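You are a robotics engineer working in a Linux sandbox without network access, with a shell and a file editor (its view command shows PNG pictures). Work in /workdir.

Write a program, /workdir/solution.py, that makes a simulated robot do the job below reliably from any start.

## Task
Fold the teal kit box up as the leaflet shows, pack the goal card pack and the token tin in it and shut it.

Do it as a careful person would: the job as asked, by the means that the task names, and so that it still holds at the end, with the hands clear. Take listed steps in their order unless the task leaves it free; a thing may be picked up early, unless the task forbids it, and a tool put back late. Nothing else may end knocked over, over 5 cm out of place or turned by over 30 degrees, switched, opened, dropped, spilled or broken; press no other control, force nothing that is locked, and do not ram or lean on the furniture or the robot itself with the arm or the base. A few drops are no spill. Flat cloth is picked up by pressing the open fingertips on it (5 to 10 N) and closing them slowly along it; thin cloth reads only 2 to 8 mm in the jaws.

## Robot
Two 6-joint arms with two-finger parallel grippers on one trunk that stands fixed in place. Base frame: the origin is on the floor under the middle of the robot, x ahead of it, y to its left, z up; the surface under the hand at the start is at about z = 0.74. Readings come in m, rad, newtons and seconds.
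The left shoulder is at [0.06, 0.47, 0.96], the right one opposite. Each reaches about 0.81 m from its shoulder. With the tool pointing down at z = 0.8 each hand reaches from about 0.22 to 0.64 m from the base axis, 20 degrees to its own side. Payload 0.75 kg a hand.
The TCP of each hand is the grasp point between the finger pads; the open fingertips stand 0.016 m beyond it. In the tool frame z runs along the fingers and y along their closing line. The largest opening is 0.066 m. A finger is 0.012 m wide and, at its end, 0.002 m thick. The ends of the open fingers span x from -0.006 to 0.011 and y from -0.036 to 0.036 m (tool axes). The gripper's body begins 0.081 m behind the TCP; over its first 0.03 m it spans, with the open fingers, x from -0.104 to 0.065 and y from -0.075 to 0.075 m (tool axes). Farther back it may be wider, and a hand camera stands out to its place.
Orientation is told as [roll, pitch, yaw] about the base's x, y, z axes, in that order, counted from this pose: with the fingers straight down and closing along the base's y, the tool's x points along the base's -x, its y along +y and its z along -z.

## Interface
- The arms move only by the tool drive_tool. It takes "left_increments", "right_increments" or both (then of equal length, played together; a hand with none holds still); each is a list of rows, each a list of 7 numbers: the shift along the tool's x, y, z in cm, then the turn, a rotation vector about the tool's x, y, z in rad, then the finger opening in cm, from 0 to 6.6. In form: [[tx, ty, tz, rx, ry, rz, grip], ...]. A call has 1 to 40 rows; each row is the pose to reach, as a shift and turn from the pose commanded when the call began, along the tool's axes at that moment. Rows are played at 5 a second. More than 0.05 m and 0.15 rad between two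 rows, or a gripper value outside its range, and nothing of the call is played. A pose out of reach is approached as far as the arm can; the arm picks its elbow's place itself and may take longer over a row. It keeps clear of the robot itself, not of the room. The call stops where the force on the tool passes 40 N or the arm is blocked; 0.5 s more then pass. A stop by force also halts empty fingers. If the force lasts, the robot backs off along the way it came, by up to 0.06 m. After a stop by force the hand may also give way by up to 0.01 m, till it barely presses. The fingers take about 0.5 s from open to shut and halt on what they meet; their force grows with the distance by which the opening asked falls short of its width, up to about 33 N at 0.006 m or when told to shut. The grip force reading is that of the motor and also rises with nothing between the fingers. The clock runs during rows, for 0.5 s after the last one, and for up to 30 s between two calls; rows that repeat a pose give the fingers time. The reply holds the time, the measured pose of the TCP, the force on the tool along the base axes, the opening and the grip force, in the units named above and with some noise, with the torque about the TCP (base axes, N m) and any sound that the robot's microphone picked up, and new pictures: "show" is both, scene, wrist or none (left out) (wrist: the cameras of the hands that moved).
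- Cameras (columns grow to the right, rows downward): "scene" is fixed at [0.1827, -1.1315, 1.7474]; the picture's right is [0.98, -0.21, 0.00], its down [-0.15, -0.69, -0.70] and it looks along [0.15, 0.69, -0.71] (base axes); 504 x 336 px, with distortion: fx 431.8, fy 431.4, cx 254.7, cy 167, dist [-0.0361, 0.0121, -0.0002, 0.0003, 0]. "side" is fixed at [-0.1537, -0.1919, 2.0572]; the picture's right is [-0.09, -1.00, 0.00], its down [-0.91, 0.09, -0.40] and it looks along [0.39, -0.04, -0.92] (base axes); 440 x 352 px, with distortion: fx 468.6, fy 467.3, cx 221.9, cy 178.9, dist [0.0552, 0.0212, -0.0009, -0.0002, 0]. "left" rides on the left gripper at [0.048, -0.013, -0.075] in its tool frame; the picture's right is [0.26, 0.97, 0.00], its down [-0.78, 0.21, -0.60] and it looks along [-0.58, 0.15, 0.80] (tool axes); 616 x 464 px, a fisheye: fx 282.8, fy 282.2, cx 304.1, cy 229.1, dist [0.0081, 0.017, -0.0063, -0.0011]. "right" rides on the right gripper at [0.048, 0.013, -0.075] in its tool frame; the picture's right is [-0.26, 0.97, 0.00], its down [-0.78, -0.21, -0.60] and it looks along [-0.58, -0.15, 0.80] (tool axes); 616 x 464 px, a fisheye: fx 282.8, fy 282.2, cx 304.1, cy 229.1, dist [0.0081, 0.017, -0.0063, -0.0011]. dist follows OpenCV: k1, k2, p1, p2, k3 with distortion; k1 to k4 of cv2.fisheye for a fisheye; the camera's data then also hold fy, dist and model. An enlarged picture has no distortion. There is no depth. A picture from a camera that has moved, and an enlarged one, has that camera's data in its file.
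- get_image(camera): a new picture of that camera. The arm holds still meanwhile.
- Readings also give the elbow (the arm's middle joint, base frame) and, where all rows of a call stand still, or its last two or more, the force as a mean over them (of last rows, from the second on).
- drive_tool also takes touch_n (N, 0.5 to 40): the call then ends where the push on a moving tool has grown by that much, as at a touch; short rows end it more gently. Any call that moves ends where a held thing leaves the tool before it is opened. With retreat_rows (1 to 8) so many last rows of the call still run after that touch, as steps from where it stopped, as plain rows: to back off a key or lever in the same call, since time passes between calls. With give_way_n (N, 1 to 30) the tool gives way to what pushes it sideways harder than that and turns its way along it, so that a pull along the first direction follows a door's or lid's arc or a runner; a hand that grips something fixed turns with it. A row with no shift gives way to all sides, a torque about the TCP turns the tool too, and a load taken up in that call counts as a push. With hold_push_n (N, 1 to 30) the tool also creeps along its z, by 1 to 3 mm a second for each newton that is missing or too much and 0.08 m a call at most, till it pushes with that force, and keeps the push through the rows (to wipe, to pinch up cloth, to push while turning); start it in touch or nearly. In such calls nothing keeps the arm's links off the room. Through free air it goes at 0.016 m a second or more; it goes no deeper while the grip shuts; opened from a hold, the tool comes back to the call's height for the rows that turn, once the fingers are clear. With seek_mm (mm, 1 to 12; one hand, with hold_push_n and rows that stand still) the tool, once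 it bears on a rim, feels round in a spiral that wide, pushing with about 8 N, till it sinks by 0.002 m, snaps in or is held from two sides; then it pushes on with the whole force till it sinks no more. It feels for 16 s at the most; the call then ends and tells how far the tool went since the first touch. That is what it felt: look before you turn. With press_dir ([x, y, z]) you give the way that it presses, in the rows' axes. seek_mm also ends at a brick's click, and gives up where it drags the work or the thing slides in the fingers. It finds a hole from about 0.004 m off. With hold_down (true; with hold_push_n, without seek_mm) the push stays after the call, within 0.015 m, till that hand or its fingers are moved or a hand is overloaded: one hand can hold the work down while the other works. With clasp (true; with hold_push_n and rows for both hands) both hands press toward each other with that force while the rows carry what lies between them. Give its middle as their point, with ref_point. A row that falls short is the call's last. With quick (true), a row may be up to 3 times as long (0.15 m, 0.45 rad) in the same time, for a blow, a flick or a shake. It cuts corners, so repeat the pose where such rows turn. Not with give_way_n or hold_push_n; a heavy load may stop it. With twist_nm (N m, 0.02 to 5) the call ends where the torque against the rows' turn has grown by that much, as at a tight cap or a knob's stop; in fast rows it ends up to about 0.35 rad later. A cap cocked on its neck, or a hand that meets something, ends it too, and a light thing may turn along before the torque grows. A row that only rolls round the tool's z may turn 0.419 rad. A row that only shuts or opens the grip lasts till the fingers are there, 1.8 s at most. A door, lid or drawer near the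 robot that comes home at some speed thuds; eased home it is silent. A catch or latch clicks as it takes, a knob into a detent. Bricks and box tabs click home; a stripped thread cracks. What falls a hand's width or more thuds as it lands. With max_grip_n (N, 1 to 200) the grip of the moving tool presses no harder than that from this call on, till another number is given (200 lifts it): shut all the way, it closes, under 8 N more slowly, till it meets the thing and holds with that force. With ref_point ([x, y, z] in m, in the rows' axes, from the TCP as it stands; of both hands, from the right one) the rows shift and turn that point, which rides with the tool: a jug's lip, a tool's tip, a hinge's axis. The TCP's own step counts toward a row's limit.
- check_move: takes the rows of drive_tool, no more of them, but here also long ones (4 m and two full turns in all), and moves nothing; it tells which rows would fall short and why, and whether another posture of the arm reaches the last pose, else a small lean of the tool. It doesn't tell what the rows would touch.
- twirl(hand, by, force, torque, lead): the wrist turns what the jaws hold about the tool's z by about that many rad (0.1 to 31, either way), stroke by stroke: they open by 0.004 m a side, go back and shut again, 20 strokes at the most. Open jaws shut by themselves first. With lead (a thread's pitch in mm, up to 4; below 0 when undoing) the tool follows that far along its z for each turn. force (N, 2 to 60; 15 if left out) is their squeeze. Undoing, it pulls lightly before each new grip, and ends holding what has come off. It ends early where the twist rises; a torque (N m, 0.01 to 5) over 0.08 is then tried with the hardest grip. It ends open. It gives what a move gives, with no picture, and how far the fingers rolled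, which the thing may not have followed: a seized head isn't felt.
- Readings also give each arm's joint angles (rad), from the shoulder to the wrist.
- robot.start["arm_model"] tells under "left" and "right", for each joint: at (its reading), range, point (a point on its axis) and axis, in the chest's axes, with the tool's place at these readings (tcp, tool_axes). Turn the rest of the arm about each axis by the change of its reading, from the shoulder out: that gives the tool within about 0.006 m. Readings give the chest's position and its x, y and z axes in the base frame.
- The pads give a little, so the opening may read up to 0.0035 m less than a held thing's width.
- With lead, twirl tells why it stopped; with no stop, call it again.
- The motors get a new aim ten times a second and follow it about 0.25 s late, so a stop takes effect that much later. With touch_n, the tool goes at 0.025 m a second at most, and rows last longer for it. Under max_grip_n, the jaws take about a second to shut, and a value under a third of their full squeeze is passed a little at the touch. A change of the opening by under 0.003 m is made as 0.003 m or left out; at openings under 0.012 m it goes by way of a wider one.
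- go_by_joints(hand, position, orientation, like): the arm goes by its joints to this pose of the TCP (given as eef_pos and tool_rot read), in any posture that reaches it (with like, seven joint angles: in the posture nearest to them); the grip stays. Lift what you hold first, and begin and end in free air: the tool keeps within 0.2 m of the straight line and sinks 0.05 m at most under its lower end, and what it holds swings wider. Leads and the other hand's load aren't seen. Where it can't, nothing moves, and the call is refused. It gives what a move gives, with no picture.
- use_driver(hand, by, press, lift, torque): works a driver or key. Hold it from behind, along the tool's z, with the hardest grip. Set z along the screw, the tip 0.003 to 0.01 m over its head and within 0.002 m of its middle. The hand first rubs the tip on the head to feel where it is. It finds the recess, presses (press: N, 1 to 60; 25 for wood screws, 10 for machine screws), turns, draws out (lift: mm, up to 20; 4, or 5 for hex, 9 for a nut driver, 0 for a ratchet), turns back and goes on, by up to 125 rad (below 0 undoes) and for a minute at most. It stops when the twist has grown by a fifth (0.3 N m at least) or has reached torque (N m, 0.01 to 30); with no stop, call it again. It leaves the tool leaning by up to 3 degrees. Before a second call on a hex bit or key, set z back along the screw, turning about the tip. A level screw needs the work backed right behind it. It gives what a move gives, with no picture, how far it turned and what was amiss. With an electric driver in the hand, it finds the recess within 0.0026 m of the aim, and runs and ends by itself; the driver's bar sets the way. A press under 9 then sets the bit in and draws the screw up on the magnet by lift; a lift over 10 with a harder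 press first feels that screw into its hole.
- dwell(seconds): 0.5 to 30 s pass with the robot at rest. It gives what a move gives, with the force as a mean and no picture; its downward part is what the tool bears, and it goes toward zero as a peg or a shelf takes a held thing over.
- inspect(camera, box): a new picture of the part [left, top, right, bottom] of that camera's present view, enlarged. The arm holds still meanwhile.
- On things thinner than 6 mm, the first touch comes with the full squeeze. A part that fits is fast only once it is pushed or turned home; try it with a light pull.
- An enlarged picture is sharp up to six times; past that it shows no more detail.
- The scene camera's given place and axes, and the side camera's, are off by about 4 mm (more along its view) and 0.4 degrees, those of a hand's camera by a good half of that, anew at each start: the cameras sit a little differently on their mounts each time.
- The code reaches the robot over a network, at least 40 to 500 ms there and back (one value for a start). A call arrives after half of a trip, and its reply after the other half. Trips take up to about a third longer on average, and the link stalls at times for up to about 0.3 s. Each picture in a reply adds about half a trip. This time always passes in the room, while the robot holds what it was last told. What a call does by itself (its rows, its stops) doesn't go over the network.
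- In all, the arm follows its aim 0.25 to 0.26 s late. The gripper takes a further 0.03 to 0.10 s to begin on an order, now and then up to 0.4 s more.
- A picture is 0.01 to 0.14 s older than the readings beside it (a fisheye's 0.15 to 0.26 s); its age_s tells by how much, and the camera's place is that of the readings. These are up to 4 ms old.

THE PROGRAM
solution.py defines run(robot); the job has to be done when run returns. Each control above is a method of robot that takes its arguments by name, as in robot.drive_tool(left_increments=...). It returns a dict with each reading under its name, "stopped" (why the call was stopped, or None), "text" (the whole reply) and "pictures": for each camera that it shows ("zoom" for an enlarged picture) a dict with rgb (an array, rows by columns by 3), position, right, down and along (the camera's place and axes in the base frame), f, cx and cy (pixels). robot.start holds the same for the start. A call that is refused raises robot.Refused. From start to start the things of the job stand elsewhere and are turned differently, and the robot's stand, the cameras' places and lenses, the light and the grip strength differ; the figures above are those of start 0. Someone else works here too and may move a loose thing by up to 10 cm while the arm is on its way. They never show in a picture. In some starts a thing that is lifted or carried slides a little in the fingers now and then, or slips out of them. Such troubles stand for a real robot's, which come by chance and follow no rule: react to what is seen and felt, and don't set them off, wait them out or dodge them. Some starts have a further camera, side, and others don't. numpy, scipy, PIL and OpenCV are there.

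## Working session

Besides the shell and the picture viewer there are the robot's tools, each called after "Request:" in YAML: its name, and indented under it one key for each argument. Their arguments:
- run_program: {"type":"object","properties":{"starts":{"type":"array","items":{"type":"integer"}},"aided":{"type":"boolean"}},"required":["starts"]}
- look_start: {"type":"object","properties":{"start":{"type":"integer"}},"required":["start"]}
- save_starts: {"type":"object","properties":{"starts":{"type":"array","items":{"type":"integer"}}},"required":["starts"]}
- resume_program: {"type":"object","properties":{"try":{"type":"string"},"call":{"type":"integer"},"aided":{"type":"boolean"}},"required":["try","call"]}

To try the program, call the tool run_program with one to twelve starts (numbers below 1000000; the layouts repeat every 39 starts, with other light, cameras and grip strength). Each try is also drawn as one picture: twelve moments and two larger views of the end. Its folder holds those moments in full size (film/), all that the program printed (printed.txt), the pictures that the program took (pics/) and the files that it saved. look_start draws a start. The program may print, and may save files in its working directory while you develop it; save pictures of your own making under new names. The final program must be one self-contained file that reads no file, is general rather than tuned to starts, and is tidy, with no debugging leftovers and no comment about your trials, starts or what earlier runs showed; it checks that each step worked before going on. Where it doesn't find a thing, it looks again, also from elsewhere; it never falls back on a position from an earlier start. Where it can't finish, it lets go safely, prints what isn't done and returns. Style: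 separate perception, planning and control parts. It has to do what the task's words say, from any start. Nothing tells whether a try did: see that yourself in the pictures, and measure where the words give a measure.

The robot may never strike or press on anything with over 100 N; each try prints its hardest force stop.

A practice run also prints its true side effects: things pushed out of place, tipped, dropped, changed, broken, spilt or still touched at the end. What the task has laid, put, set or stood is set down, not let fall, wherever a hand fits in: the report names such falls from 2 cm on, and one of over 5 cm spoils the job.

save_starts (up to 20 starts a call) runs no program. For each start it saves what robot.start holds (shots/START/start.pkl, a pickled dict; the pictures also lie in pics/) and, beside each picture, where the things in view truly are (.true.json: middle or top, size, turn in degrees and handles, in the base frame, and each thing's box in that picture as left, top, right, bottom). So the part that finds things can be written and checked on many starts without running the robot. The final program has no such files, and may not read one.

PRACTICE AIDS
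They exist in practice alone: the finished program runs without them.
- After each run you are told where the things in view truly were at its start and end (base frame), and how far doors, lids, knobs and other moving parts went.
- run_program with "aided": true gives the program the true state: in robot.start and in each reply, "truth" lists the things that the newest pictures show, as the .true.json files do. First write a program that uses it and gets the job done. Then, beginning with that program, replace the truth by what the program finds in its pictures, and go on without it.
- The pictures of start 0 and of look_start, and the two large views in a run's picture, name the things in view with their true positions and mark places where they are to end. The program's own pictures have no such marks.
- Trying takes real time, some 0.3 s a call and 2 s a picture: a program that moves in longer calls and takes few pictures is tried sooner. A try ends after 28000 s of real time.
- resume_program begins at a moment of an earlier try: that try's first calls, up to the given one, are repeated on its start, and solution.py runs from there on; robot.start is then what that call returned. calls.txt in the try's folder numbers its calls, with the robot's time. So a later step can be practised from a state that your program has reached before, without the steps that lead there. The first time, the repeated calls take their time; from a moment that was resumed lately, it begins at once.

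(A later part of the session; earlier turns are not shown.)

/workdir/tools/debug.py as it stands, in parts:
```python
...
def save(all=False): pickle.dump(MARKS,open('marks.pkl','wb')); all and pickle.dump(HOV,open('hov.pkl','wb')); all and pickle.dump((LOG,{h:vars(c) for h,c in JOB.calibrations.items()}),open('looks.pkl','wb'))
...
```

```bash
cd /workdir && cat src/60_job.py && cat src/33_stages.py
```

```text
# ======================================================================================
# The job
# ======================================================================================

class Job:
    """Keeps what is known of the scene and works through the stages, looking after each."""

    def __init__(self, robot):
        self.calibrations = {hand: Calibration(hand, robot.start) for hand in HANDS}
        self.hands = Hands(robot, self.calibrations, self.check_box)
        self.box, self.room, self.planner = Box(), None, None
        self.things = {thing.name: thing for thing in (PACK, TIN)}
        self.finished, self.doubted = 0, None

    def attempt(self, action, *arguments):
        """Run an action; if it goes wrong, get the hands clear. Tells whether it ran through."""
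        try:
            action(*arguments)
            return True
        except Trouble as trouble:
            print(f"Trying again: {trouble}")
            self.hands.back_off()
            return False

    # ---- looking

    def photograph(self, *viewpoints):
        """Take a picture with each hand from each pair of waypoints."""
        pictures = []
        for ways in viewpoints:
            self.hands.work = GROUND
            if not any(self.attempt(partial(self.hands.travel, rest=2, show="wrist", **ways)) for _ in range(ATTEMPTS)):
                raise Trouble("the hands can't get to where they look from")
            pictures += [(hand, self.hands.reply["pictures"][hand]) for hand in ways]
        return pictures

    def views(self, pictures):
        return [View(picture, self.calibrations[hand]) for hand, picture in pictures]

    def survey(self):
        """Find the blank, calibrate the arms on it, and find the room and the things."""
        for hand in HANDS:
            self.hands.reset(hand)
        for aside_by in (0, 0, 120, -120):
            middle = Box((340, aside_by, 0))
            pictures = self.photograph(lookouts(middle))
            self.box = locate_box(self.views(pictures), middle, 240, 90)
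            pictures += self.photograph(*[lookouts(self.box, shift, angles) for shift, angles in SURVEY])
            self.box, agreeing = calibrate(pictures, self.calibrations, self.box)
            self.hands.recalibrated()
            if agreeing > 0.75:
                break
            for calibration in self.calibrations.values():
                calibration.errors = np.zeros_like(calibration.errors)
            self.hands.recalibrated()
        else:
            raise Trouble("the flat box isn't seen clearly")
        for hand, calibration in self.calibrations.items():
            calibration.wood = wood_colour(self.views(pair for pair in pictures if pair[0] == hand), self.box)
        views = self.views(pictures)
        self.room = find_room(views, self.box)
        self.find_things(views, list(self.things))

    def look(self, guess, loose=()):
        """Measure the box again, and the things as far as they are in view. Returns the views."""
        before, riding = self.box, [thing for thing in self.things.values() if self.packed(thing)]
        for outward in (0, 0, 60, 120):
            views = self.views(self.photograph(nodding(guess, -9, outward), nodding(guess, 9, outward)))
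            self.box = track_box(views, guess, loose)
            if teal_share(views, self.box) < 0.65:
                guess = locate_box(views, guess, 240, 90)
            elif length(self.box.place[:2] - guess.place[:2]) > 70:
                guess = self.box
            else:
                break
        else:
            raise Trouble("the box isn't found")
        self.things.update({thing.name: thing.riding(before, self.box) for thing in riding})
        if not self.box.shut():
            for name, thing in self.things.items():
                self.things[name] = find_thing(views, thing, self.box, self.room) or thing
        return views

    def confirm(self, work, seen_in_place):
        """Break off if something isn't seen in its place, unless a look has just found it there after such a doubt."""
        doubted, self.doubted = self.doubted, None
        if not seen_in_place and (doubted is None or length(doubted - work.place[:2]) > 10):
            self.doubted = work.place[:2]
            raise Trouble(f"the {work.name} may have moved")

    def check_box(self, pictures):
        """Make sure from close above that the box is still in its place."""
        views = self.views(pictures)
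        found, fit = locate_box(views, self.box, 108, 14, 2), overlap(views, self.box)
        elsewhere = length(found.place[:2] - self.box.place[:2]) > 15 and overlap(views, found) > fit + 0.02
        self.confirm(self.box, fit > 0.4 and not elsewhere)

    def find_things(self, views, names):
        """Find things, if need be from more and more places; at last a thing that is partly in glare will do."""
        for name in names:
            search = [(*viewpoint, least) for least in (0.55, 0.35) for viewpoint in SEARCH]
            found = find_thing(views, self.things[name], self.box, self.room)
            while not found:
                if not search:
                    raise Trouble(f"the {name} isn't found")
                pitch, outward, least = search.pop(0)
                views = views[-2:] + self.views(self.photograph(nodding(self.box, pitch, outward)))
                found = find_thing(views, self.things[name], self.box, self.room, least=least)
            self.things[name] = found

    def packed(self, thing):
        u, v = np.abs(self.box.to_own(thing.outline())).max(0)[:2]
        return self.box.rolled() and u < 74 and v < 58

    def loose_things(self):
        return [thing for thing in self.things.values() if not self.packed(thing)]

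    def others(self, thing):
        return [other for other in self.things.values() if other.name != thing.name]

    # ---- shifting the box and the things

    def hovering(self, work, holds):
        """Waypoints for the hands above their holds; an idle hand keeps out of the way."""
        self.hands.work = work
        return {hand: aside(self.box, hand, work) for hand in HANDS} | {hold.hand: hover(hold) for hold in holds}

    def slide_box(self, place, options):
        """Slide the box toward a place by the best of some sets of holds. Tells whether the move ran through."""
        holds, place = self.planner.box_move(options, self.box, place, self.loose_things())

        def action():
            self.hands.approach(**self.hovering(self.box, holds))
            if holds[0].grips:
                tow(self.hands, holds[0], place)
            else:
                slide(self.hands, holds, place)

        before, ran = self.box, self.attempt(action)
        self.look(self.box.moved(place) if ran else self.box)
        self.planner.learn(holds, before, self.box, place, ran)
        return ran

    def straighten_sides(self):
        """Pinch the sides upright: where they lean out, their ears stick up and block the inner wall."""
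        for s, name in SIDE_NAME.items():
            pinches = pinches_on_side(s, (0, 25, -25), (0, 14, 26))
            for _ in range(ATTEMPTS - 1):
                if self.slide_box(self.box.place.copy(), pinches) and self.box[name + " side"] > 73:
                    break

    def shift_thing(self, shift):
        """Carry out a planned shift, after a close look at the thing from above."""
        thing, hold = shift.thing, shift.hold

        def action():
            self.hands.travel(rest=2, show="wrist", **self.hovering(thing, [hold]))
            views = self.views([(hold.hand, self.hands.reply["pictures"][hold.hand])])
            seen = find_thing(views, thing, self.box, self.room, 30)
            in_place = seen and length(seen.place[:2] - thing.place[:2]) < 20
            self.confirm(thing, in_place)
            seen = seen if in_place else thing
            turn = 0 if thing.round else wrap(seen.place[2] - thing.place[2], 180)
            self.hands.work = seen = seen.moved((*seen.place[:2], thing.place[2] + turn))
            if hold.grips:
                route = self.planner.route(seen.place, shift.place, self.box, self.others(thing))
                transfer(self.hands, hold, route, shift.base)
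            else:
                slide(self.hands, [hold], shift.place)

        ran = self.attempt(action)
        self.find_things(self.look(self.box), [thing.name])
        self.planner.learn([hold], thing, self.things[thing.name], shift.place, ran)

    def make_room(self, stages):
        """Shift things and the box till the first of the stages can be done."""
        planner, stage = self.planner, stages[0]
        for _ in range(4 * ATTEMPTS):
            things = self.loose_things()
            margin = planner.margin(stage, self.box.place, things)
            if margin >= ENOUGH:
                return
            thing = planner.in_the_way(stages, self.box, things)
            shift = thing and planner.toward_parking(thing, stages, self.box, self.others(thing))
            if shift and shift.matters():
                self.shift_thing(shift)
                continue
            place = planner.station(stages, self.box, things)
            there = (np.abs(place - self.box.place) < (4, 4, 2)).all() and margin > HOPELESS
            if there or planner.suits(stage, self.box.place, things) or planner.margin(stage, place, things) < HOPELESS:
                break
            self.slide_box(place, holds_on_box(self.box))
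        if planner.margin(stage, self.box.place, self.loose_things()) <= HOPELESS:
            raise Trouble(f"there is no room to {stage.name}")

    # ---- the stages

    def prepare(self, stages):
        """Make good the folds that the first of the stages needs, and get the box into place for it."""
        stage = stages[0]
        for earlier in STAGES:
            if earlier.hinge in stage.needs and self.box[stage.hinge] < 20 and not earlier.done(self.box, 3):
                self.fold([earlier, *stages])
        self.make_room(stages)
        if stage.step is lock_front and not self.box.rolled():
            self.straighten_sides()

    def fold(self, stages):
        """Do the first of the stages till it is seen to be done, bending further if it springs back too far."""
        stage, more, clicks = stages[0], 0, self.hands.clicks
        for tries in range(1, ATTEMPTS + 2):
            self.prepare(stages)
            self.hands.work = self.box
            ran = self.attempt(stage.act, self.hands, more)
            self.look(stage.expected(self.box), stage.goals)
            heard = self.hands.clicks >= clicks + stage.clicks
            if stage.done(self.box, 2 * max(tries - 2, 0)) and (heard or tries >= 3):
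                return
            aim, angle = stage.goals[stage.hinge][1], self.box[stage.hinge]
            if ran and angle > aim - 22:
                more += np.clip((aim - angle) / 0.7, 0, 20)
        raise Trouble(f"could not {stage.name}")

    def pack(self, stages):
        for _ in range(5 * ATTEMPTS):
            if not self.loose_things():
                return
            self.make_room(stages)
            shifts = (self.planner.toward_berth(thing, self.box, self.others(thing)) for thing in self.loose_things())
            shift = next(filter(None, shifts), None)
            if not shift:
                break
            self.shift_thing(shift)
        raise Trouble("could not pack the box")

    def work(self):
        if not self.planner:
            self.survey()
            self.planner = Planner(self.room)
        while self.finished < len(STAGES):
            stages = STAGES[self.finished:]
            (self.fold if stages[0].goals else self.pack)(stages)
            self.planner.failures.clear()
            self.finished += 1


def run(robot):
    job = Job(robot)
    try:
        job.work()
        print("The box is folded, packed and shut.")
    except (Trouble, robot.Refused) as trouble:
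        print(f"Giving up: {trouble}. Not done: {', '.join(stage.name for stage in STAGES[job.finished:])}.")
        with suppress(Trouble, robot.Refused):
            job.hands.back_off()
class Stage(namedtuple("Stage", "name step supports goals peak clicks needs", defaults=(None, 0, ()))):
    """A fold: its moves, the points of the box that need table under them, and (least, aim, most) for hinges.

    The first of the goals is the hinge that the step bends up to the peak angle, if it has one.
    Some folds are also heard to click home, and some need earlier folds to be still in place.
    """

    @property
    def hinge(self):
        return next(iter(self.goals), None)

    def act(self, hands, more=0):
        if self.peak is None:
            return self.step(hands)
        return self.step(hands, peak=min(self.peak + more, 22.5 + 1.5 * self.goals[self.hinge][2], 185))

    def expected(self, box):
        return box.folded({hinge: aim for hinge, (_, aim, _) in self.goals.items()}).settled()

    def done(self, box, slack=0):
        """Whether the goals are met; bending a crease again can't make up for too much."""
        return all(least - slack <= box[hinge] and (self.peak or box[hinge] <= most + slack)
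                   for hinge, (least, _, most) in self.goals.items())


PASSING = 172.0     # how far from the box's middle a hand passes the raised lid


def reach_in(hands):
    """Stands for packing when the box's place is chosen: both hands reach the floor, and one can pass the lid."""
    for u in (-38, 27):
        hands.approach(**{hand: Way((u, 0, 8), attitude(), TIP, OPEN) for hand in HANDS})
    for v in (20, 150):
        hands.approach(left=Way((PASSING, v, 60), attitude(-90), TIP, OPEN))


def make_stages():
    """The folds in the leaflet's order. Creases of the lid can only be bent while the back wall lies flat."""
    floor, tipped = [(84, 80), (-84, 80)], [(0, 165), (80, 120), (-80, 120)]
    stages = [Stage("crease the lid", crease_lid, [(-55, 115), (0, 150)], {"lid": (17, 24, 45)}, 72)]
    for s, least in ((1, 80), (-1, 74)):
        side, step = SIDE_NAME[s] + " side", partial(fold_side, s=s)
        stages += [Stage(f"crease the {side}", step, tipped, {side: (30, 48, 98)}, 100),
                   Stage(f"raise the {side}", step, tipped, {side: (least, 82, 98)}, 158)]
    for f, goal, peak in ((1, (82, 88, 105), 165), (-1, (70, 81, 95), 155)):
        stages += [Stage(f"turn in the {name} {END_NAME[f]} ear", partial(fold_ear, s=s, f=f), [(40, 105), (-40, 105)],
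                         {f"{name} {END_NAME[f]} ear": goal}, peak) for s, name in SIDE_NAME.items()]
    stages += [
        Stage("crease the inner wall", crease_inner_wall, tipped, {"inner wall": (35, 54, 130)}),
        Stage("lock the front wall", lock_front, tipped,
              {"front wall": (80, 89, 98), "inner wall": (70, 92, 125), "wall top": (55, 88, 110)},
              clicks=2, needs=FRONT_EARS)]
    stages += [Stage(f"turn in the {SIDE_NAME[s]} wing", partial(fold_wing, s=s), [(80, 235), (-80, 235)],
                     {SIDE_NAME[s] + " wing": (85, 91, 115)}, 172) for s in (-1, 1)]
    return stages + [
        Stage("turn in the flap", fold_flap, [(70, 250), (-70, 250)], {"flap": (48, 60, 80)}, 113, needs=WINGS),
        Stage("raise the back wall", raise_back_wall, floor, {"back wall": (28, 43, 95)},
              needs=(*BACK_EARS, *WINGS, "flap")),
        Stage("pack the box", reach_in, floor, {}),
        Stage("shut the lid", shut_lid, floor, {"back wall": (80, 87, 98), "lid": (89, 94, 105)})]


STAGES = make_stages()


# ======================================================================================
# Planning: the hands' moves for shifting things
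# ======================================================================================

GRIP_FORCE, DRAG_WEIGHT = 10.0, 17.0
HOVER = 75.0


class Hold(namedtuple("Hold", "hand way grips")):
    """How a hand takes something, in that thing's own frame: between the fingers, or pressing on it."""

    def kind(self, work):
        return work.name, self.hand, self.grips, *self.way.at[:2]


def fingertip(pitch):
    return TIP if pitch == 0 else HEEL if pitch > 0 else TOE


def pinches_on_side(s, offsets=(0,), leans=(0,)):
    """Ways to pinch a side, at offsets along it and with the wrist leant inward; that also sets it upright."""
    return [[Hold(hand, Way(vec(s * FLOOR_U, v, 18), attitude(90 * f, pitch, -s * f * lean), TIP, 56), True)]
            for hand, f, pitch, v, lean in product(HANDS, (-1, 1), (-20, 0, 20), offsets, leans)]


def holds_on_box(box):
    """Ways to take the box: one hand pinches a side that stands, or else both press on the ends of flat walls."""
    def pressing(hand, v, postures):
        return [Hold(hand, Way(vec(u, v, 2), attitude(*angles), fingertip(angles[1]), SHUT), False)
                for u in (-72, 72) for angles in postures]

    holds = [hold for s, name in SIDE_NAME.items() if box[name + " side"] > 58 for hold in pinches_on_side(s)]
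    back = pressing(LEFT, 93, [(-90, 22, 0), (-90, 35, 0), (0, 0, -15), (0, -15, -15), (0, 20, -15)])
    front = pressing(RIGHT, -93, [(90, 22, 0), (90, 35, 0), (0, 0, 20), (0, -15, 20), (0, 20, 20)])
    return holds or list(product(back, front))


def holds_on_top(thing):
    """Ways to press both fingertips on a thing's top, in its middle or short of that; leant farther, they slip."""
    def way(heading, pitch, short):
        at = -short * (thing.half - 15) * (cos(heading), sin(heading))
        return Way(vec(*at, thing.base + THING_HEIGHT - 1), attitude(heading, pitch), HEEL, 30)

    return [Hold(hand, way(heading, pitch, short), False) for hand in HANDS
            for heading in ([0] if thing.round else range(0, 180, 30)) for pitch, short in ((15, 0), (35, 0), (37, 1))]


def grips_on(thing):
    """Ways to take a thing between the fingers."""
    def way(pitch):
        return Way((thing.base + 3 + 6 * abs(sin(pitch)) + 5 * cos(pitch)) * UP, attitude(90, pitch), (3, 0, 11), OPEN)

    return [Hold(hand, way(pitch), True) for hand in HANDS for pitch in (-15, 0, 15, 28, 40, 50)]


def hover(hold):
    return hold.way._replace(at=hold.way.at + HOVER * UP - (*(HOVER / 2 * hold.way.axes[:2, 2]), 0), grip=OPEN)


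def between_places(first, last, step=10.0):
    count = int(max(length(last[:2] - first[:2]), 1.5 * abs(last[2] - first[2])) / step) + 2
    return np.linspace(first, last, count)


def ridden(work, hold, place, **changes):
    """The waypoint that takes the held work to a place."""
    moved = work.moved(place)
    return Way(work.to_own(moved.to_base(hold.way.at)), work.axes.T @ moved.axes @ hold.way.axes, **changes)


def dragging(work, hold, place):
    """The force with which a hand that presses on the work takes it toward a place."""
    friction = 0.33 if isinstance(work, Box) else 0.22
    heading = capped((ridden(work, hold, place).at - hold.way.at) / 10, 1)
    return (not hold.grips) * DRAG_WEIGHT * (friction * heading - UP)


def slide(hands, holds, place):
    """Press on the work, and slide it over the table to a place."""
    work = hands.work
    holds = {hold.hand: hold for hold in holds}
    pushes = {hand: dragging(work, hold, place) for hand, hold in holds.items()}
    ends = {hand: ridden(work, hold, place, force=pushes[hand]) for hand, hold in holds.items()}
    hands.move(**{hand: [Way(grip=hold.way.grip), Way(hold.way.at + 50 * UP, hold.way.axes),
                         *press_on(hold.way.at, DRAG_WEIGHT)] for hand, hold in holds.items()})
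    hands.move(**{hand: [ridden(work, hold, p, force=pushes[hand]) for p in between_places(work.place, place)] + [Way()]
                  for hand, hold in holds.items()})
    for _ in range(3):
        if max(length((ends[hand].at - hands.tip(hand))[:2]) for hand in holds) > 4:
            pushes = {hand: pushes[hand] + capped(hands.missing(hand) * (1, 1, 0), 1.5) for hand in holds}
            hands.move(**{hand: [Way(force=pushes[hand], rows=2)] for hand in holds})
    hands.move(**{hand: [Way(force=-DRAG_WEIGHT * UP), *lift_off(ends[hand].at, HOVER)] for hand in holds})


def tow(hands, hold, place):
    """Pinch a side of the box and draw the box to a place."""
    work, hand, at = hands.work, hold.hand, hold.way.at
    end, back = ridden(work, hold, place), -hold.way.axes[:, 2]
    hands.go(hand, Way(at + 50 * back, hold.way.axes, grip=hold.way.grip), Way(at + 30 * back, rows=2),
             Way(at, step=8), Way())
    if length(hands.tip(hand) - at) > 15:
        raise Trouble("the fingers don't get to the side of the box")
    hands.go(hand, Way(grip=SHUT, rows=5), max_grip_n=2 * GRIP_FORCE)
    ways = [ridden(work, hold, p) for p in between_places(work.place, place)]
    hands.go(hand, *[way._replace(at=way.at + 3 * UP) for way in ways], Way(), end, Way(grip=hold.way.grip, rows=5),
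             Way(end.at - 40 * end.axes[:, 2], step=10), Way(end.at + HOVER * UP), max_grip_n=200)


def transfer(hands, hold, route, base):
    """Grip the work, carry it along a route of (x, y, yaw, height) and set it down on a surface at height base."""
    work, hand, at = hands.work, hold.hand, hold.way.at

    def carried_to(place, height, step, slack=0):
        way = ridden(work, hold, place, step=step)
        return way._replace(at=way.at + (height - work.base) * UP + slack)

    hands.go(hand, Way(at + 50 * UP, hold.way.axes), Way(at + 24 * UP, step=12, rows=3), Way(rows=2))
    hands.go(hand, Way(at + 0.8 * (hands.aim(hand) - hands.tip(hand)), step=6), Way(rows=2))
    hands.go(hand, Way(grip=SHUT, rows=6), max_grip_n=GRIP_FORCE)
    if not -6 < hands.width(hand) - 2 * work.half[0] < 0.7:
        hands.go(hand, Way(grip=OPEN, rows=3), Way(at + HOVER * UP, step=12), max_grip_n=200)
        raise Trouble(f"the fingers haven't got the {work.name} alone")
    hands.holding = hand
    place = route[-1, :3]
    slack = hands.tip(hand) - at
    hands.go(hand, *[carried_to(row[:3], row[3], 14) for row in route], carried_to(place, route[-1, 3] - 6, 2),
             Way(rows=2))
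    slack = work.axes.T @ work.moved(place).axes @ slack + 0.8 * (hands.aim(hand) - hands.tip(hand))
    hands.go(hand, carried_to(place, base + 8, 8, slack), carried_to(place, base - 2, 2, slack), Way(rows=2))
    hands.holding = None
    hands.go(hand, carried_to(place, base, 2, slack), Way(grip=min(2 * work.half[0] + 9, OPEN), rows=4),
             carried_to(place, base + 25, 5, slack), carried_to(place, base + HOVER, 14), max_grip_n=200)
```

```bash
cd /workdir && ls | head -50; ls runs | head -20; find . -iname "*leaflet*" | head; ls runs/001*/pics runs/002*/pics 2>/dev/null | head -40
```

```text
dev
pics
runs
shots
solution.py
src
start0
tools
view
002_start0
003_start0
004_start0
005_start0
006_start0
007_start0
008_start0
009_start0
010_start0
011_start0
012_start0
013_start0
014_start0
015_start0
016_start0
017_start0
018_start0
019_start0
020_start0
021_start0
runs/002_start0/pics:
000_left.json
000_left.png
000_right.json
000_right.png
000_scene.json
000_scene.png
000_side.json
000_side.png
001_zoom.json
001_zoom.png
002_zoom.json
002_zoom.png
003_zoom.json
003_zoom.png
004_zoom.json
004_zoom.png
005_zoom.json
005_zoom.png
006_zoom.json
006_zoom.png
007_zoom.json
007_zoom.png
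008_zoom.json
008_zoom.png
009_zoom.json
009_zoom.png
```

```bash
cd /workdir && cat src/32_steps.py; sed -n 1,60p src/00_head.py
```

```text
# ======================================================================================
# Planning: the hands' moves for each fold
# ======================================================================================

PRESS = 21.0
SHUT = 0.0
HEEL, TOE = (9, 0, 16), (-3, 0, 16)     # the fingertips' edges that touch first when the tool is pitched
ROLLED = 57                             # the most that a hand can roll with a fingertip on the table


def springy(angle):
    """The part of a first fold that springs back."""
    return min(angle, 22.5 + 0.325 * (angle - 22.5))


def direction(degrees, s=1):
    """A direction in the v-z plane, counted from the v axis (s = 1) or from its opposite (s = -1)."""
    return vec(0, s * cos(degrees), sin(degrees))


class Crease(namedtuple("Crease", "pivot flat raised radius offset stiffness rest lowest eased", defaults=(PRESS,))):
    """A panel that a fingertip pushes round its crease, from the direction flat toward raised.

    The fingertip stays at a radius from the crease and an offset behind the panel.
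    Once the panel is steep, the hand that holds the box down may ease off, which lets the floor rock a little.
    """

    def axes(self, angle):
        flat, raised = vec(*self.flat), vec(*self.raised)
        return np.array([cos(angle) * flat + sin(angle) * raised, cos(angle) * raised - sin(angle) * flat,
                         np.cross(flat, raised)])

    def at(self, angle):
        point = self.pivot + vec(self.radius, -self.offset, 0) @ self.axes(angle)
        return np.maximum(point, (-np.inf, -np.inf, self.lowest))

    def angle_at(self, point):
        along, above, _ = self.axes(0) @ (point - self.pivot)
        return wrap((np.arctan2(above, along) + np.arctan2(self.offset, self.radius)) / DEG - 90) + 90

    def force(self, angle):
        return vec(0, self.stiffness * np.clip(angle - self.rest, 0, springy(angle)) / self.radius, 0)


def press_on(spot, force=PRESS):
    return [Way(spot + 28 * UP, step=14), Way(spot + 8 * UP, step=10), Way(spot, step=3), Way(force=-force * UP)]


def lift_off(spot, height=90):
    return [Way(force=FREE), Way(spot + 25 * UP, step=10), Way(spot + height * UP)]


def capped(vector, limit):
    return vector * min(1, limit / (length(vector) + 1e-9))


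def swing(hands, hand, crease, angles, limit=6, posture=lambda angle: Way()):
    """Push a panel through the angles or till it jams, adding the force that turns out to be missing.

    Returns the last angle, and the last force in the crease's axes.
    """
    extra, patience = np.zeros(3), ATTEMPTS
    while len(angles):
        angle, axes = angles[0], crease.axes(angles[0])
        own = np.clip(axes @ extra, (-limit, -limit, -2), (0, limit, 2))    # none of it goes toward the panel's edge
        force, weight = (crease.force(angle) + own) @ axes, PRESS if angle < 75 else crease.eased
        hands.move(**{hand: [posture(angle)._replace(at=crease.at(angle), force=force, step=3.5)],
                      OTHER[hand]: [hands.bracing(OTHER[hand], force, weight)]})
        if hands.tip(OTHER[hand])[2] > hands.aim(OTHER[hand])[2] + 8 or hands.load(OTHER[hand]) < weight / 3:
            raise Trouble("the box isn't held down")
        if hands.load(hand) > 9 + 3 * limit:
            break
        extra, reached = own @ axes + 0.7 * hands.missing(hand), crease.angle_at(hands.tip(hand))
        if patience and reached + 12 < angle < 135:
            patience -= 1
        else:
            angles = [later for later in angles[1:] if later > reached + 3]
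    return angle, axes @ force


def overfold(hands, hand, crease, first, peak, back, limit=6, posture=lambda angle: Way(), lift=0):
    """Bend a crease so far that it stays where it should, and let it spring back.

    The finger lifts on its way back, so that it can't unbend a panel whose edge it has passed.
    """
    first = min(max(first, crease.rest - 15), peak - 30)
    angles = [*np.linspace(first, peak - 21, int((peak - 21 - first) / 17) + 2), peak - 14, peak - 7, peak, peak]
    peak, force = swing(hands, hand, crease, angles, limit, posture)
    ways = [posture(angle)._replace(at=crease.at(angle) + rise * UP, force=share * force @ crease.axes(angle), step=5)
            for angle, share, rise in zip(np.linspace(peak, back, 4)[1:], (0.5, 0.2, 0), (lift / 2, lift, lift))]
    hands.move(**{hand: ways, OTHER[hand]: [hands.bracing(OTHER[hand], way.force) for way in ways]})


def strain(hands, steps, limit, tries=1):
    """Take both hands through pairs of waypoints, adding the forces that turn out to be missing."""
    extra = {hand: np.zeros(3) for hand in HANDS}
    for ways in steps:
        guided = [hand for hand, way in ways.items() if way.at is not None]
        for _ in range(tries):
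            hands.move(**{hand: [way._replace(force=way.force + extra[hand])] for hand, way in ways.items()})
            for hand in guided:
                extra[hand] = capped(extra[hand] + 0.65 * hands.missing(hand), limit)
            if all(length(hands.tip(hand) - hands.aim(hand)) < 5 for hand in guided):
                break


def on_lid(u, radius, angle):
    return vec(u, LID_V, 2) + radius * direction(angle)


def crease_lid(hands, peak):
    """Lift the lid by its flap, beyond the table's end, while the back wall is held down."""
    u, spot = 30, vec(-55, 98, 2)

    def arc(first, last, count, step):
        return [Way(on_lid(u, 147, angle) - 5 * UP, step=step) for angle in np.linspace(first, last, count)]

    hands.approach(left=Way((u, 305, 110), attitude(0, 0, -55), (3, 33, 16), OPEN),
                   right=Way(spot + (0, -30, 80), attitude(90, 42), HEEL, SHUT))
    hands.move(left=[Way((u, 305, 40)), Way((u, 300, -14), step=8), Way((u, 262, -14), step=8)],
               right=press_on(spot, 14))
    hands.go(LEFT, *arc(0, peak, 13, 10), Way(), *arc(peak, 25, 7, 14), Way((u, 305, 70), step=12))
    hands.move(left=[Way((u, 305, 150))], right=lift_off(spot))


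OVER_LID = Way((0, 140, 110), attitude(-90, 5), TIP, SHUT)
FRONT_RIDGE, RIDGE_PRESS = vec(0, -62, 45), 15.0
OVER_RIDGE = Way(FRONT_RIDGE + (0, -10, 70), attitude(-90, -40), TOE, OPEN)


def reach_under(hands, panel, ways):
    """Get the right hand's lower finger under a panel. Pressing the creased lid down tips the blank up for that."""
    if hands.work[panel] < 28:
        hands.go(LEFT, Way(on_lid(0, 40, 50), step=15), *[Way(on_lid(0, 40, a), step=5) for a in (35, 20, 7)],
                 Way(force=-2 * UP))
    hands.go(RIGHT, *ways)
    if hands.work[panel] < 28:
        hands.go(LEFT, Way(force=FREE), *[Way(on_lid(0, 40, a), step=5) for a in (25, 45)], Way((0, 140, 75), step=15))


def fold_side(hands, s, peak):
    def posture(angle):
        """The upper finger comes down once the side has passed it, which leaves room for the other hand."""
        grip = np.interp(angle, (75, 110), (OPEN, 46))
        return Way(point=(3, -grip / 2 - 2, 4), grip=grip)

    name, v, spot = SIDE_NAME[s] + " side", -58, vec(-29 * s, 24, 2)
    hands.approach(left=OVER_LID, right=Way((143 * s, v - 36, 110), attitude(27 * s, 0, ROLLED), (3, -35, 4), OPEN))
    reach_under(hands, name, [Way((143 * s, v - 36, 30), step=15), Way((142 * s, v - 34, 11), step=8),
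                              Way((122 * s, v, 8), step=8)])
    hands.go(LEFT, Way(spot + 65 * UP, attitude(-90, 20), HEEL, 52), *press_on(spot))
    crease = Crease((FLOOR_U * s, v, MID), (s, 0, 0), UP, 29, 9.35, 3.4, hands.work[name], 8, 11 if s > 0 else 19)
    overfold(hands, RIGHT, crease, 30, peak, 80, 6, posture, 24)
    hands.move(left=lift_off(spot), right=[Way((120 * s, v, 62), step=6), Way((125 * s, v, 110))])


def fold_ear(hands, s, f, peak):
    """Push the front (f = -1) or back (f = 1) ear of a side round, while the other hand holds the opposite wall."""
    hand, name = (LEFT if f > 0 else RIGHT), f"{SIDE_NAME[s]} {END_NAME[f]} ear"
    side, spot, press = min(hands.work[SIDE_NAME[s] + " side"], 88), vec(0, -92 * f, 2), PRESS
    holder = Way(spot + 90 * UP, attitude(90 * f, 20), HEEL, OPEN)
    rise = max(90 - side, 18)       # keeps the ear's tip out of the slots in the floor
    if hands.work.rolled():
        holder, spot, press, rise = OVER_RIDGE, FRONT_RIDGE, RIDGE_PRESS, 4
    inward = vec(-s * cos(rise), 0, sin(rise))
    pivot = vec(FLOOR_U * s, EAR_V * f, MID) + 17 * vec(s * cos(side), 0, sin(side))
    crease = Crease(pivot, (0, f, 0), inward, 35, 8, 1.1, hands.work[name], 10)

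    def posture(angle):
        lean = vec(s * np.interp(angle, (25, 90, 150), (23, 0, -20)), f * np.interp(angle, (0, 70), (10, 20)))
        return Way(axes=leaning(-55 * f * (s > 0), length(lean), np.arctan2(lean[1], lean[0]) / DEG))

    first = max(crease.rest - 25, 0)
    entry = crease._replace(offset=22).at(first)
    hands.approach(**{hand: Way(entry + 90 * UP, posture(first).axes, (3, 0, 14), SHUT), OTHER[hand]: holder})
    hands.move(**{hand: [Way(entry + 40 * UP), Way(entry, step=10)], OTHER[hand]: press_on(spot, press)})
    overfold(hands, hand, crease, first + 20, peak, 70, 3, posture)
    clear = crease._replace(offset=16).at(65)
    hands.move(**{hand: [Way(clear, step=6), Way(clear + 90 * UP, step=15)], OTHER[hand]: lift_off(spot)})


def on_inner_wall(wall, top, inner, radius):
    """A point in the inner wall at given hinge angles, and the direction in which folding moves it."""
    point = vec(0, -FLOOR_V, MID) + WALL * direction(wall, -1) + WALL_TOP * direction(wall + top, -1)
    return point + radius * direction(wall + top + inner, -1), direction(wall + top + inner + 90, -1)


def crease_inner_wall(hands):
    """Pinch the inner wall and turn it up, so that it will lean inward once the front wall stands."""
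    pinch = vec(0, -141, 28)

    def turned(wall, top, inner, share=1.0):
        return Way(on_inner_wall(wall, top, inner, 19.6)[0], attitude(0, 0, 90 - wall - top - inner), TIP,
                   force=-2.8 * share * UP, step=4, turn=0.1)

    hands.approach(left=OVER_LID, right=Way((0, -205, 80), attitude(0, 0, ROLLED), (3, -33, 16), OPEN))
    reach_under(hands, "front wall", [Way((0, -200, 38), step=12), Way(pinch, step=10)])
    hands.move(left=[Way((0, 170, 130))],
               right=[*[Way(pinch, point=(3, -w / 2, 16), grip=w) for w in (55, 44, 33, 22, 12)],
                      Way(pinch, point=(3, -1, 16), grip=SHUT, rows=4)])
    hands.go(RIGHT, turned(8, 16, 28), turned(3, 20, 50), turned(2, 22, 75), turned(2, 22, 95), Way(rows=2),
             turned(2, 12, 75, 0.5), turned(2, 4, 52, 0), Way(grip=30, rows=3))
    hands.go(RIGHT, Way(hands.aim(RIGHT) + (0, -25, 40), step=10), Way(hands.aim(RIGHT) + (0, -40, 80)))


def rolled(u, top, inner):
    """The right hand with one fingertip on the inner wall and the other behind the upright front wall."""
    height, radius = 27, 30
    point, push = on_inner_wall(90, top, inner, radius)
    force = 3.6 * max(inner - 54, 0) / radius * push
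    raising = point[2] * force[1] - (point[1] + FLOOR_V) * force[2]
    force += (0, max(140 - raising, 0) / height, 0)
    upper, lower = point - MID * push + (u, 0, 0), vec(u, -FLOOR_V - MID, height)
    span = upper - lower
    return Way((upper + lower) / 2, attitude(0, 0, min(np.arctan2(span[2], span[1]) / DEG, ROLLED)), TIP,
               length(span), force, 4, 0.1)


ROLL_DOWN = (-58, 43, 24, 34, 4), (-58, 37, 14, 31, 7), (-59, 31, 8, 28, 10), (-60, 27, 4, 24, 11)


def roll_front(hands, u):
    """Raise the front wall and roll the inner wall down over the ears; the right hand ends up pinching both.

    Meanwhile the wall has to lean out a little: leaning in, it would keep the sides from coming upright.
    """
    def toward(v, z):
        """The ears give way only bit by bit, so the hand is never sent far below where it is."""
        return u, v, max(z, hands.tip(RIGHT)[2] - 15)

    spot, lean = vec(-6, 34, 2), 4
    hands.approach(left=OVER_LID, right=Way((u, -175, 90), attitude(0, 0, ROLLED), (3, -33, 16), OPEN))
    reach_under(hands, "front wall", [Way((u, -175, 60)), Way((u, -98, 18), step=10)])
    hands.go(LEFT, Way(spot + 80 * UP, attitude(-90, 31), HEEL, SHUT), *press_on(spot))
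    crease = Crease((u, -FLOOR_V, MID), (0, -1, 0), UP, 28, 2, 3.4, hands.work["front wall"], 5)
    swing(hands, RIGHT, crease, (45, 60, 73, 82), 4)
    push = vec(0, 4.5, 0)
    hands.move(left=[hands.bracing(LEFT, push)], right=[Way((u, -69, 35), force=push, step=3), Way(rows=2)])
    hands.work = hands.work.shifted((0, np.clip(hands.tip(RIGHT)[1] + FLOOR_V, -4, 8) - lean, 0))
    hands.go(RIGHT, *[Way((u, -FLOOR_V, 36), point=(3, -grip / 2, 16), grip=grip, force=0.7 * push)
                      for grip in (59, 52, 46)])
    ways = [rolled(u, 0, 60), rolled(u, 3, 75)]
    strain(hands, ({RIGHT: way, LEFT: hands.bracing(LEFT, way.force)} for way in ways), 2)
    for v, z, roll, grip, weight in ROLL_DOWN:
        if hands.width(RIGHT) > hands.pose[RIGHT].grip + 4:
            raise Trouble("the inner wall is wedged between the fingers")
        force = vec(0, 1.5 - 0.5 * weight, -weight)
        hands.move(left=[hands.bracing(LEFT, force)],
                   right=[Way(toward(v, z), attitude(0, 0, roll), TIP, grip, force, 2, 0.05)])
    for _ in range(2 * ATTEMPTS):
        hands.go(RIGHT, Way(grip=SHUT, rows=6))
        width = hands.width(RIGHT)
        if width < 11:
            break
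        hands.go(RIGHT, Way(toward(width / 2 - FLOOR_V, 20), force=(0, -1, -10), grip=width + 6, rows=4))
    if hands.tip(RIGHT)[2] > 36:
        raise Trouble("the inner wall doesn't pass the ears")
    pinch = vec(u, lean - 68.5, np.clip(hands.tip(RIGHT)[2], 5, 25))
    hands.move(left=[Way(force=FREE), Way(spot + (0, 8, 20), step=10), Way(spot + (-20, 30, 65))],
               right=[Way(pinch + (0, 2, 0), force=FREE), Way(pinch, attitude(0, 0, 3)), Way(pinch, attitude())])
    if hands.width(RIGHT) > 14:
        raise Trouble("the inner wall doesn't go down")


def lock_front(hands):
    """Roll the front wall over and press on its ridge till the tabs click home."""
    def press(hand, spot, force):
        hands.go(hand, Way(spot + 30 * UP), Way(spot + 8 * UP, step=8), Way(spot, step=2), Way(force=-force * UP))

    u, posture, clicks = 50, leaning(-90, 18, 170), hands.clicks
    pinched = not hands.work.rolled()
    if pinched:
        roll_front(hands, u)
        hands.go(LEFT, Way((-62, 55, 80), posture, TIP))
    else:
        hands.approach(left=Way((-62, -50, 110), posture, TIP, SHUT), right=Way((u, -68, 110), attitude(), TIP, SHUT))
    v = hands.tip(RIGHT)[1] + 0.5
    press(LEFT, vec(-62, v, 47), 18)
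    for force in (18, 25, 28) * pinched:
        hands.go(LEFT, Way(force=-force * UP))
        hands.go(RIGHT, Way(grip=12, rows=5))
        if hands.clicks > clicks:
            break
        hands.go(RIGHT, Way(grip=SHUT, rows=4))
    if pinched:
        hands.go(RIGHT, Way(grip=30, rows=3), Way((u, v, 85), step=12))
    if hands.clicks < clicks + 2:
        hands.go(RIGHT, Way(grip=SHUT, rows=2))
        press(RIGHT, vec(u, v, 46), 18)
        hands.move(**{hand: [Way(force=-27 * UP), Way(rows=3)] for hand in HANDS})
        hands.go(RIGHT, *lift_off(vec(u, v, 46), 40))
    hands.move(left=[Way(force=FREE)], right=[Way((u + 15, v - 45, 115))])
    hands.go(LEFT, Way((-64, v, 72), step=10), Way((-70, 70, 130)))


ABOVE_LID = Way((0, 155, 105), attitude(0, 0, 32), TIP, SHUT)


def hold_lid(hands, u=0):
    """Press the lid flat; the box tips up, and the hand passes between its back ears."""
    hands.go(RIGHT, Way(on_lid(u, 61, 40), step=12), *[Way(on_lid(u, 61, a), step=6) for a in (28, 14, 0)],
             Way(force=-PRESS * UP))


def free_lid(hands):
    hands.go(RIGHT, Way(force=FREE), *[Way(on_lid(0, 61, a), step=7) for a in (14, 28, 45)],
             ABOVE_LID._replace(step=12))


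def fold_wing(hands, s, peak):
    def posture(angle):
        """The upper finger comes down once the wing has passed it, which leaves room for the other hand."""
        grip = np.interp(angle, (60, 100), (56, 40))
        return Way(point=(3, grip / 2 + 2, 4), grip=grip)

    name, v = SIDE_NAME[s] + " wing", 220
    hands.approach(left=Way((126 * s, v + 50, 140), attitude(-22 * s, 0, -ROLLED), (3, 30, 4), 56), right=ABOVE_LID)
    hands.go(LEFT, Way((128 * s, v + 50, 55), step=15), Way((124 * s, v + 30, 35), step=10),
             Way((110 * s, v, 11), step=8))
    hold_lid(hands, 9 * (s < 0))
    crease = Crease((WING_U * s, v, MID), (s, 0, 0), UP, 26, 9.35, 3.2, hands.work[name], 11)
    overfold(hands, LEFT, crease, 35, peak, 95, 6, posture, 18)
    hands.move(left=[Way((100 * s, v, 60), step=6), Way((100 * s, v + 30, 130))], right=[hands.bracing(RIGHT)])
    free_lid(hands)


def fold_flap(hands, peak):
    u = 46
    hands.approach(left=Way((u, 320, 130), attitude(0, 0, -ROLLED), (3, 34, 15), OPEN), right=ABOVE_LID)
    hands.go(LEFT, Way((u, 330, 45), step=15), Way((u, 274, 10), step=8))
    hold_lid(hands)
    overfold(hands, LEFT, Crease((u, FLAP_V, MID), (0, 1, 0), UP, 26, 2.35, 3.2, hands.work["flap"], 2), 35, peak, 60)
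    hands.move(left=[Way((u, 285, 45), step=6), Way((u, 300, 130))], right=[hands.bracing(RIGHT)])
    free_lid(hands)


def behind_lid(wall, lid, radius, offset=2.5):
    """A point behind the lid at given hinge angles, and the direction in which shutting moves it."""
    push = direction(wall + lid + 90)
    return vec(0, FLOOR_V, MID) + WALL * direction(wall) + radius * direction(wall + lid) - offset * push, push


def raise_back_wall(hands):
    """Slide the fingertips down behind the lid and push the back wall upright."""
    spot = vec(0, -18, 2)
    hands.approach(left=Way((0, 310, 130), attitude(-90, 49), TOE, SHUT),
                   right=Way(spot + 110 * UP, attitude(-90, -24), TOE, OPEN))
    hands.move(left=[Way((0, 290, 35), step=15), Way((0, 215, 20), step=8)], right=press_on(spot))
    hands.go(LEFT, *[Way(behind_lid(wall, lid, 100)[0], step=8) for wall, lid in ((0, 24), (3, 37), (5, 50), (7, 58))],
             Way(behind_lid(7, 58, 60)[0], step=8), Way(behind_lid(7, 58, 30)[0], force=(0, -2, 0), step=6),
             Way((0, 116, 10), force=(0, -3, 0), step=4))

    def pushed(angle, radius=33, share=1.0):
        push = direction(angle + 90)
        force = share * (3.4 * springy(angle) / radius * push - (0, 1.5 * (angle < 40), 0))
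        return Way(vec(0, FLOOR_V, MID) + radius * direction(angle) - (6 - angle / 18) * push, force=force, step=4)

    ways = [pushed(22, 38), pushed(34, 35), pushed(50), pushed(70), pushed(90), pushed(93)]
    strain(hands, ({LEFT: way, RIGHT: hands.bracing(RIGHT, way.force)} for way in ways), 5)
    hands.move(left=[pushed(80, share=0.6), pushed(60, share=0.2), pushed(40, share=0), Way((0, 150, 35))],
               right=[hands.bracing(RIGHT)])
    hands.move(left=[Way((0, 230, 90)), Way((0, 250, 200))], right=lift_off(spot, 110))


def spanning(lid, force):
    """The left hand with its lower finger behind the upright back wall and its upper one on the lid."""
    points = np.array([behind_lid(90, lid, radius, 2.35)[0] for radius in np.linspace(40, 66, 261)])
    back = FLOOR_V + MID - points[:, 1]
    down = np.sqrt(np.maximum((OPEN + 1) ** 2 - back ** 2, 0))
    i = np.abs(points[:, 2] - down - (24 + 0.4 * (90 - lid))).argmin()
    return Way(points[i], attitude(0, 0, -np.arctan2(down[i], back[i]) / DEG), force=vec(*force), step=3, turn=0.06)


def shut_lid(hands):
    """Bring the lid over, bend the flap in behind the front wall and press the lid home."""
    def pushed(wall, lid, roll):
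        point, push = behind_lid(wall, lid, 58, 2.35)
        return Way(point, attitude(0, 0, -roll), force=3.4 * max(lid - 33, 0) / 58 * push, step=5)

    edge = vec(0, -45, 46)
    if hands.work.shut():
        hands.approach(right=OVER_RIDGE._replace(at=edge + 80 * UP, axes=attitude(-90, -25)))
        hands.go(RIGHT, Way(edge + 45 * UP), Way(edge, step=4), Way(force=-16 * UP), Way(rows=3), *lift_off(edge))
        return
    hands.approach(left=Way((0, 240, 200), attitude(0, 0, -48), (3, -34, 16), OPEN), right=OVER_RIDGE)
    hands.move(left=[Way((0, 200, 120)), Way((0, 160, 100))], right=press_on(FRONT_RIDGE, RIDGE_PRESS))
    hands.go(LEFT, pushed(35, 28, 48), pushed(48, 33, 48), pushed(60, 38, 46), pushed(75, 44, 42), pushed(85, 50, 38),
             pushed(90, 56, 35), spanning(62, (0, -1.5, -1.6)))
    hands.move(left=[Way(force=-1.6 * UP)], right=[Way(force=FREE)])
    hands.go(RIGHT, Way((0, -68, 54), step=5), Way((0, -84, 57), step=6), Way((0, -95, 70), attitude(-90, -25), step=8))
    tucks = [(62, -76, 68, 0, 1.6), (62, -69, 63, 1.5, 1.6), (62, -62, 59, 2.8, 1.6), (62, -57, 56, 3.2, 1.6),
             (62, -57, 56, 3.2, 1.6), (67, -56, 51, 3.5, 3), (72, -56, 50, 3.5, 7), (77, -57, 50, 4, 9),
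             (81, -61, 50, 3, 10)]
    strain(hands, [{LEFT: spanning(lid, (0, -push, -weight)),
                    RIGHT: Way((0, v, z), force=vec(0, push, 0.2 * weight * (lid > 62)), step=3)}
                   for lid, v, z, push, weight in tucks], 4)
    hands.move(left=[spanning(86, (0, 0, -10))], right=[Way((0, -75, 53), force=FREE, step=4)])
    hands.go(RIGHT, Way((0, -75, 85), step=8), Way(edge + 39 * UP, step=8), Way(edge, step=4), Way(force=-6 * UP))
    start = hands.aim(LEFT)
    hands.go(LEFT, Way(force=FREE), Way(start + (0, 10, 25), step=4), Way(start + (0, 90, 120)))
    hands.go(RIGHT, Way(force=FREE), Way(edge + 14 * UP, step=2), Way(edge + 54 * UP, step=8), Way((0, -120, 130)))
"""Fold the teal kit box, pack the card pack and the token tin in it, and shut it.

Lengths are in mm, angles in degrees (joint angles in rad), forces in N.
Box frame: the origin lies on the table under the middle of the box floor, v points
to the lid, u to the far side (to the right, seen from the box's front) and z up.
"""
import re
from collections import Counter, namedtuple
from contextlib import suppress
from functools import partial
from itertools import product

import cv2
import numpy as np
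from scipy.ndimage import map_coordinates
from scipy.optimize import least_squares
from scipy.spatial import cKDTree
from scipy.spatial.transform import Rotation

LEFT, RIGHT = "left", "right"
HANDS = (LEFT, RIGHT)
OTHER = {LEFT: RIGHT, RIGHT: LEFT}
DEG = np.pi / 180
TABLE = 740.0
ATTEMPTS = 4
UP = np.array([0.0, 0.0, 1.0])
TOOL_DOWN = np.diag([-1.0, 1.0, -1.0])


class Trouble(Exception):
    """A step did not work."""


class Stopped(Trouble):
    """The robot ended a move early."""


def vec(*values):
    return np.array(values, float)


def sin(degrees):
    return np.sin(degrees * DEG)


def cos(degrees):
    return np.cos(degrees * DEG)


def wrap(degrees, period=360):
    return (degrees + period / 2) % period - period / 2


def rotation(vector):
    return cv2.Rodrigues(np.array(vector, float))[0]


def rotation_vector(matrix):
    return Rotation.from_matrix(matrix).as_rotvec()
```

```bash
cd /workdir && ls view | head -80; python3 - <<'E'
from PIL import Image
import glob
fs=sorted(glob.glob('runs/002_start0/pics/*_zoom.png'))
ims=[Image.open(f) for f in fs]
print([(f[-12:],i.size) for f,i in zip(fs,ims)])
W=420
th=[i.resize((W,int(W*i.size[1]/i.size[0]))) for i in ims]
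H=max(t.size[1] for t in th)
n=len(th); c=4; r=(n+c-1)//c
s=Image.new('RGB',(W*c,H*r))
for k,t in enumerate(th): s.paste(t,((k%c)*W,(k//c)*H))
s.save('view/zoomsheet.png')
E
```

```text
a.png
b.png
m.png
m2.png
m31.png
m32.png
m34.png
m35.png
m36.png
room.png
s0.png
[('001_zoom.png', (440, 351)), ('002_zoom.png', (440, 351)), ('003_zoom.png', (440, 351)), ('004_zoom.png', (440, 351)), ('005_zoom.png', (440, 351)), ('006_zoom.png', (616, 616)), ('007_zoom.png', (616, 616)), ('008_zoom.png', (616, 616)), ('009_zoom.png', (504, 332))]
```

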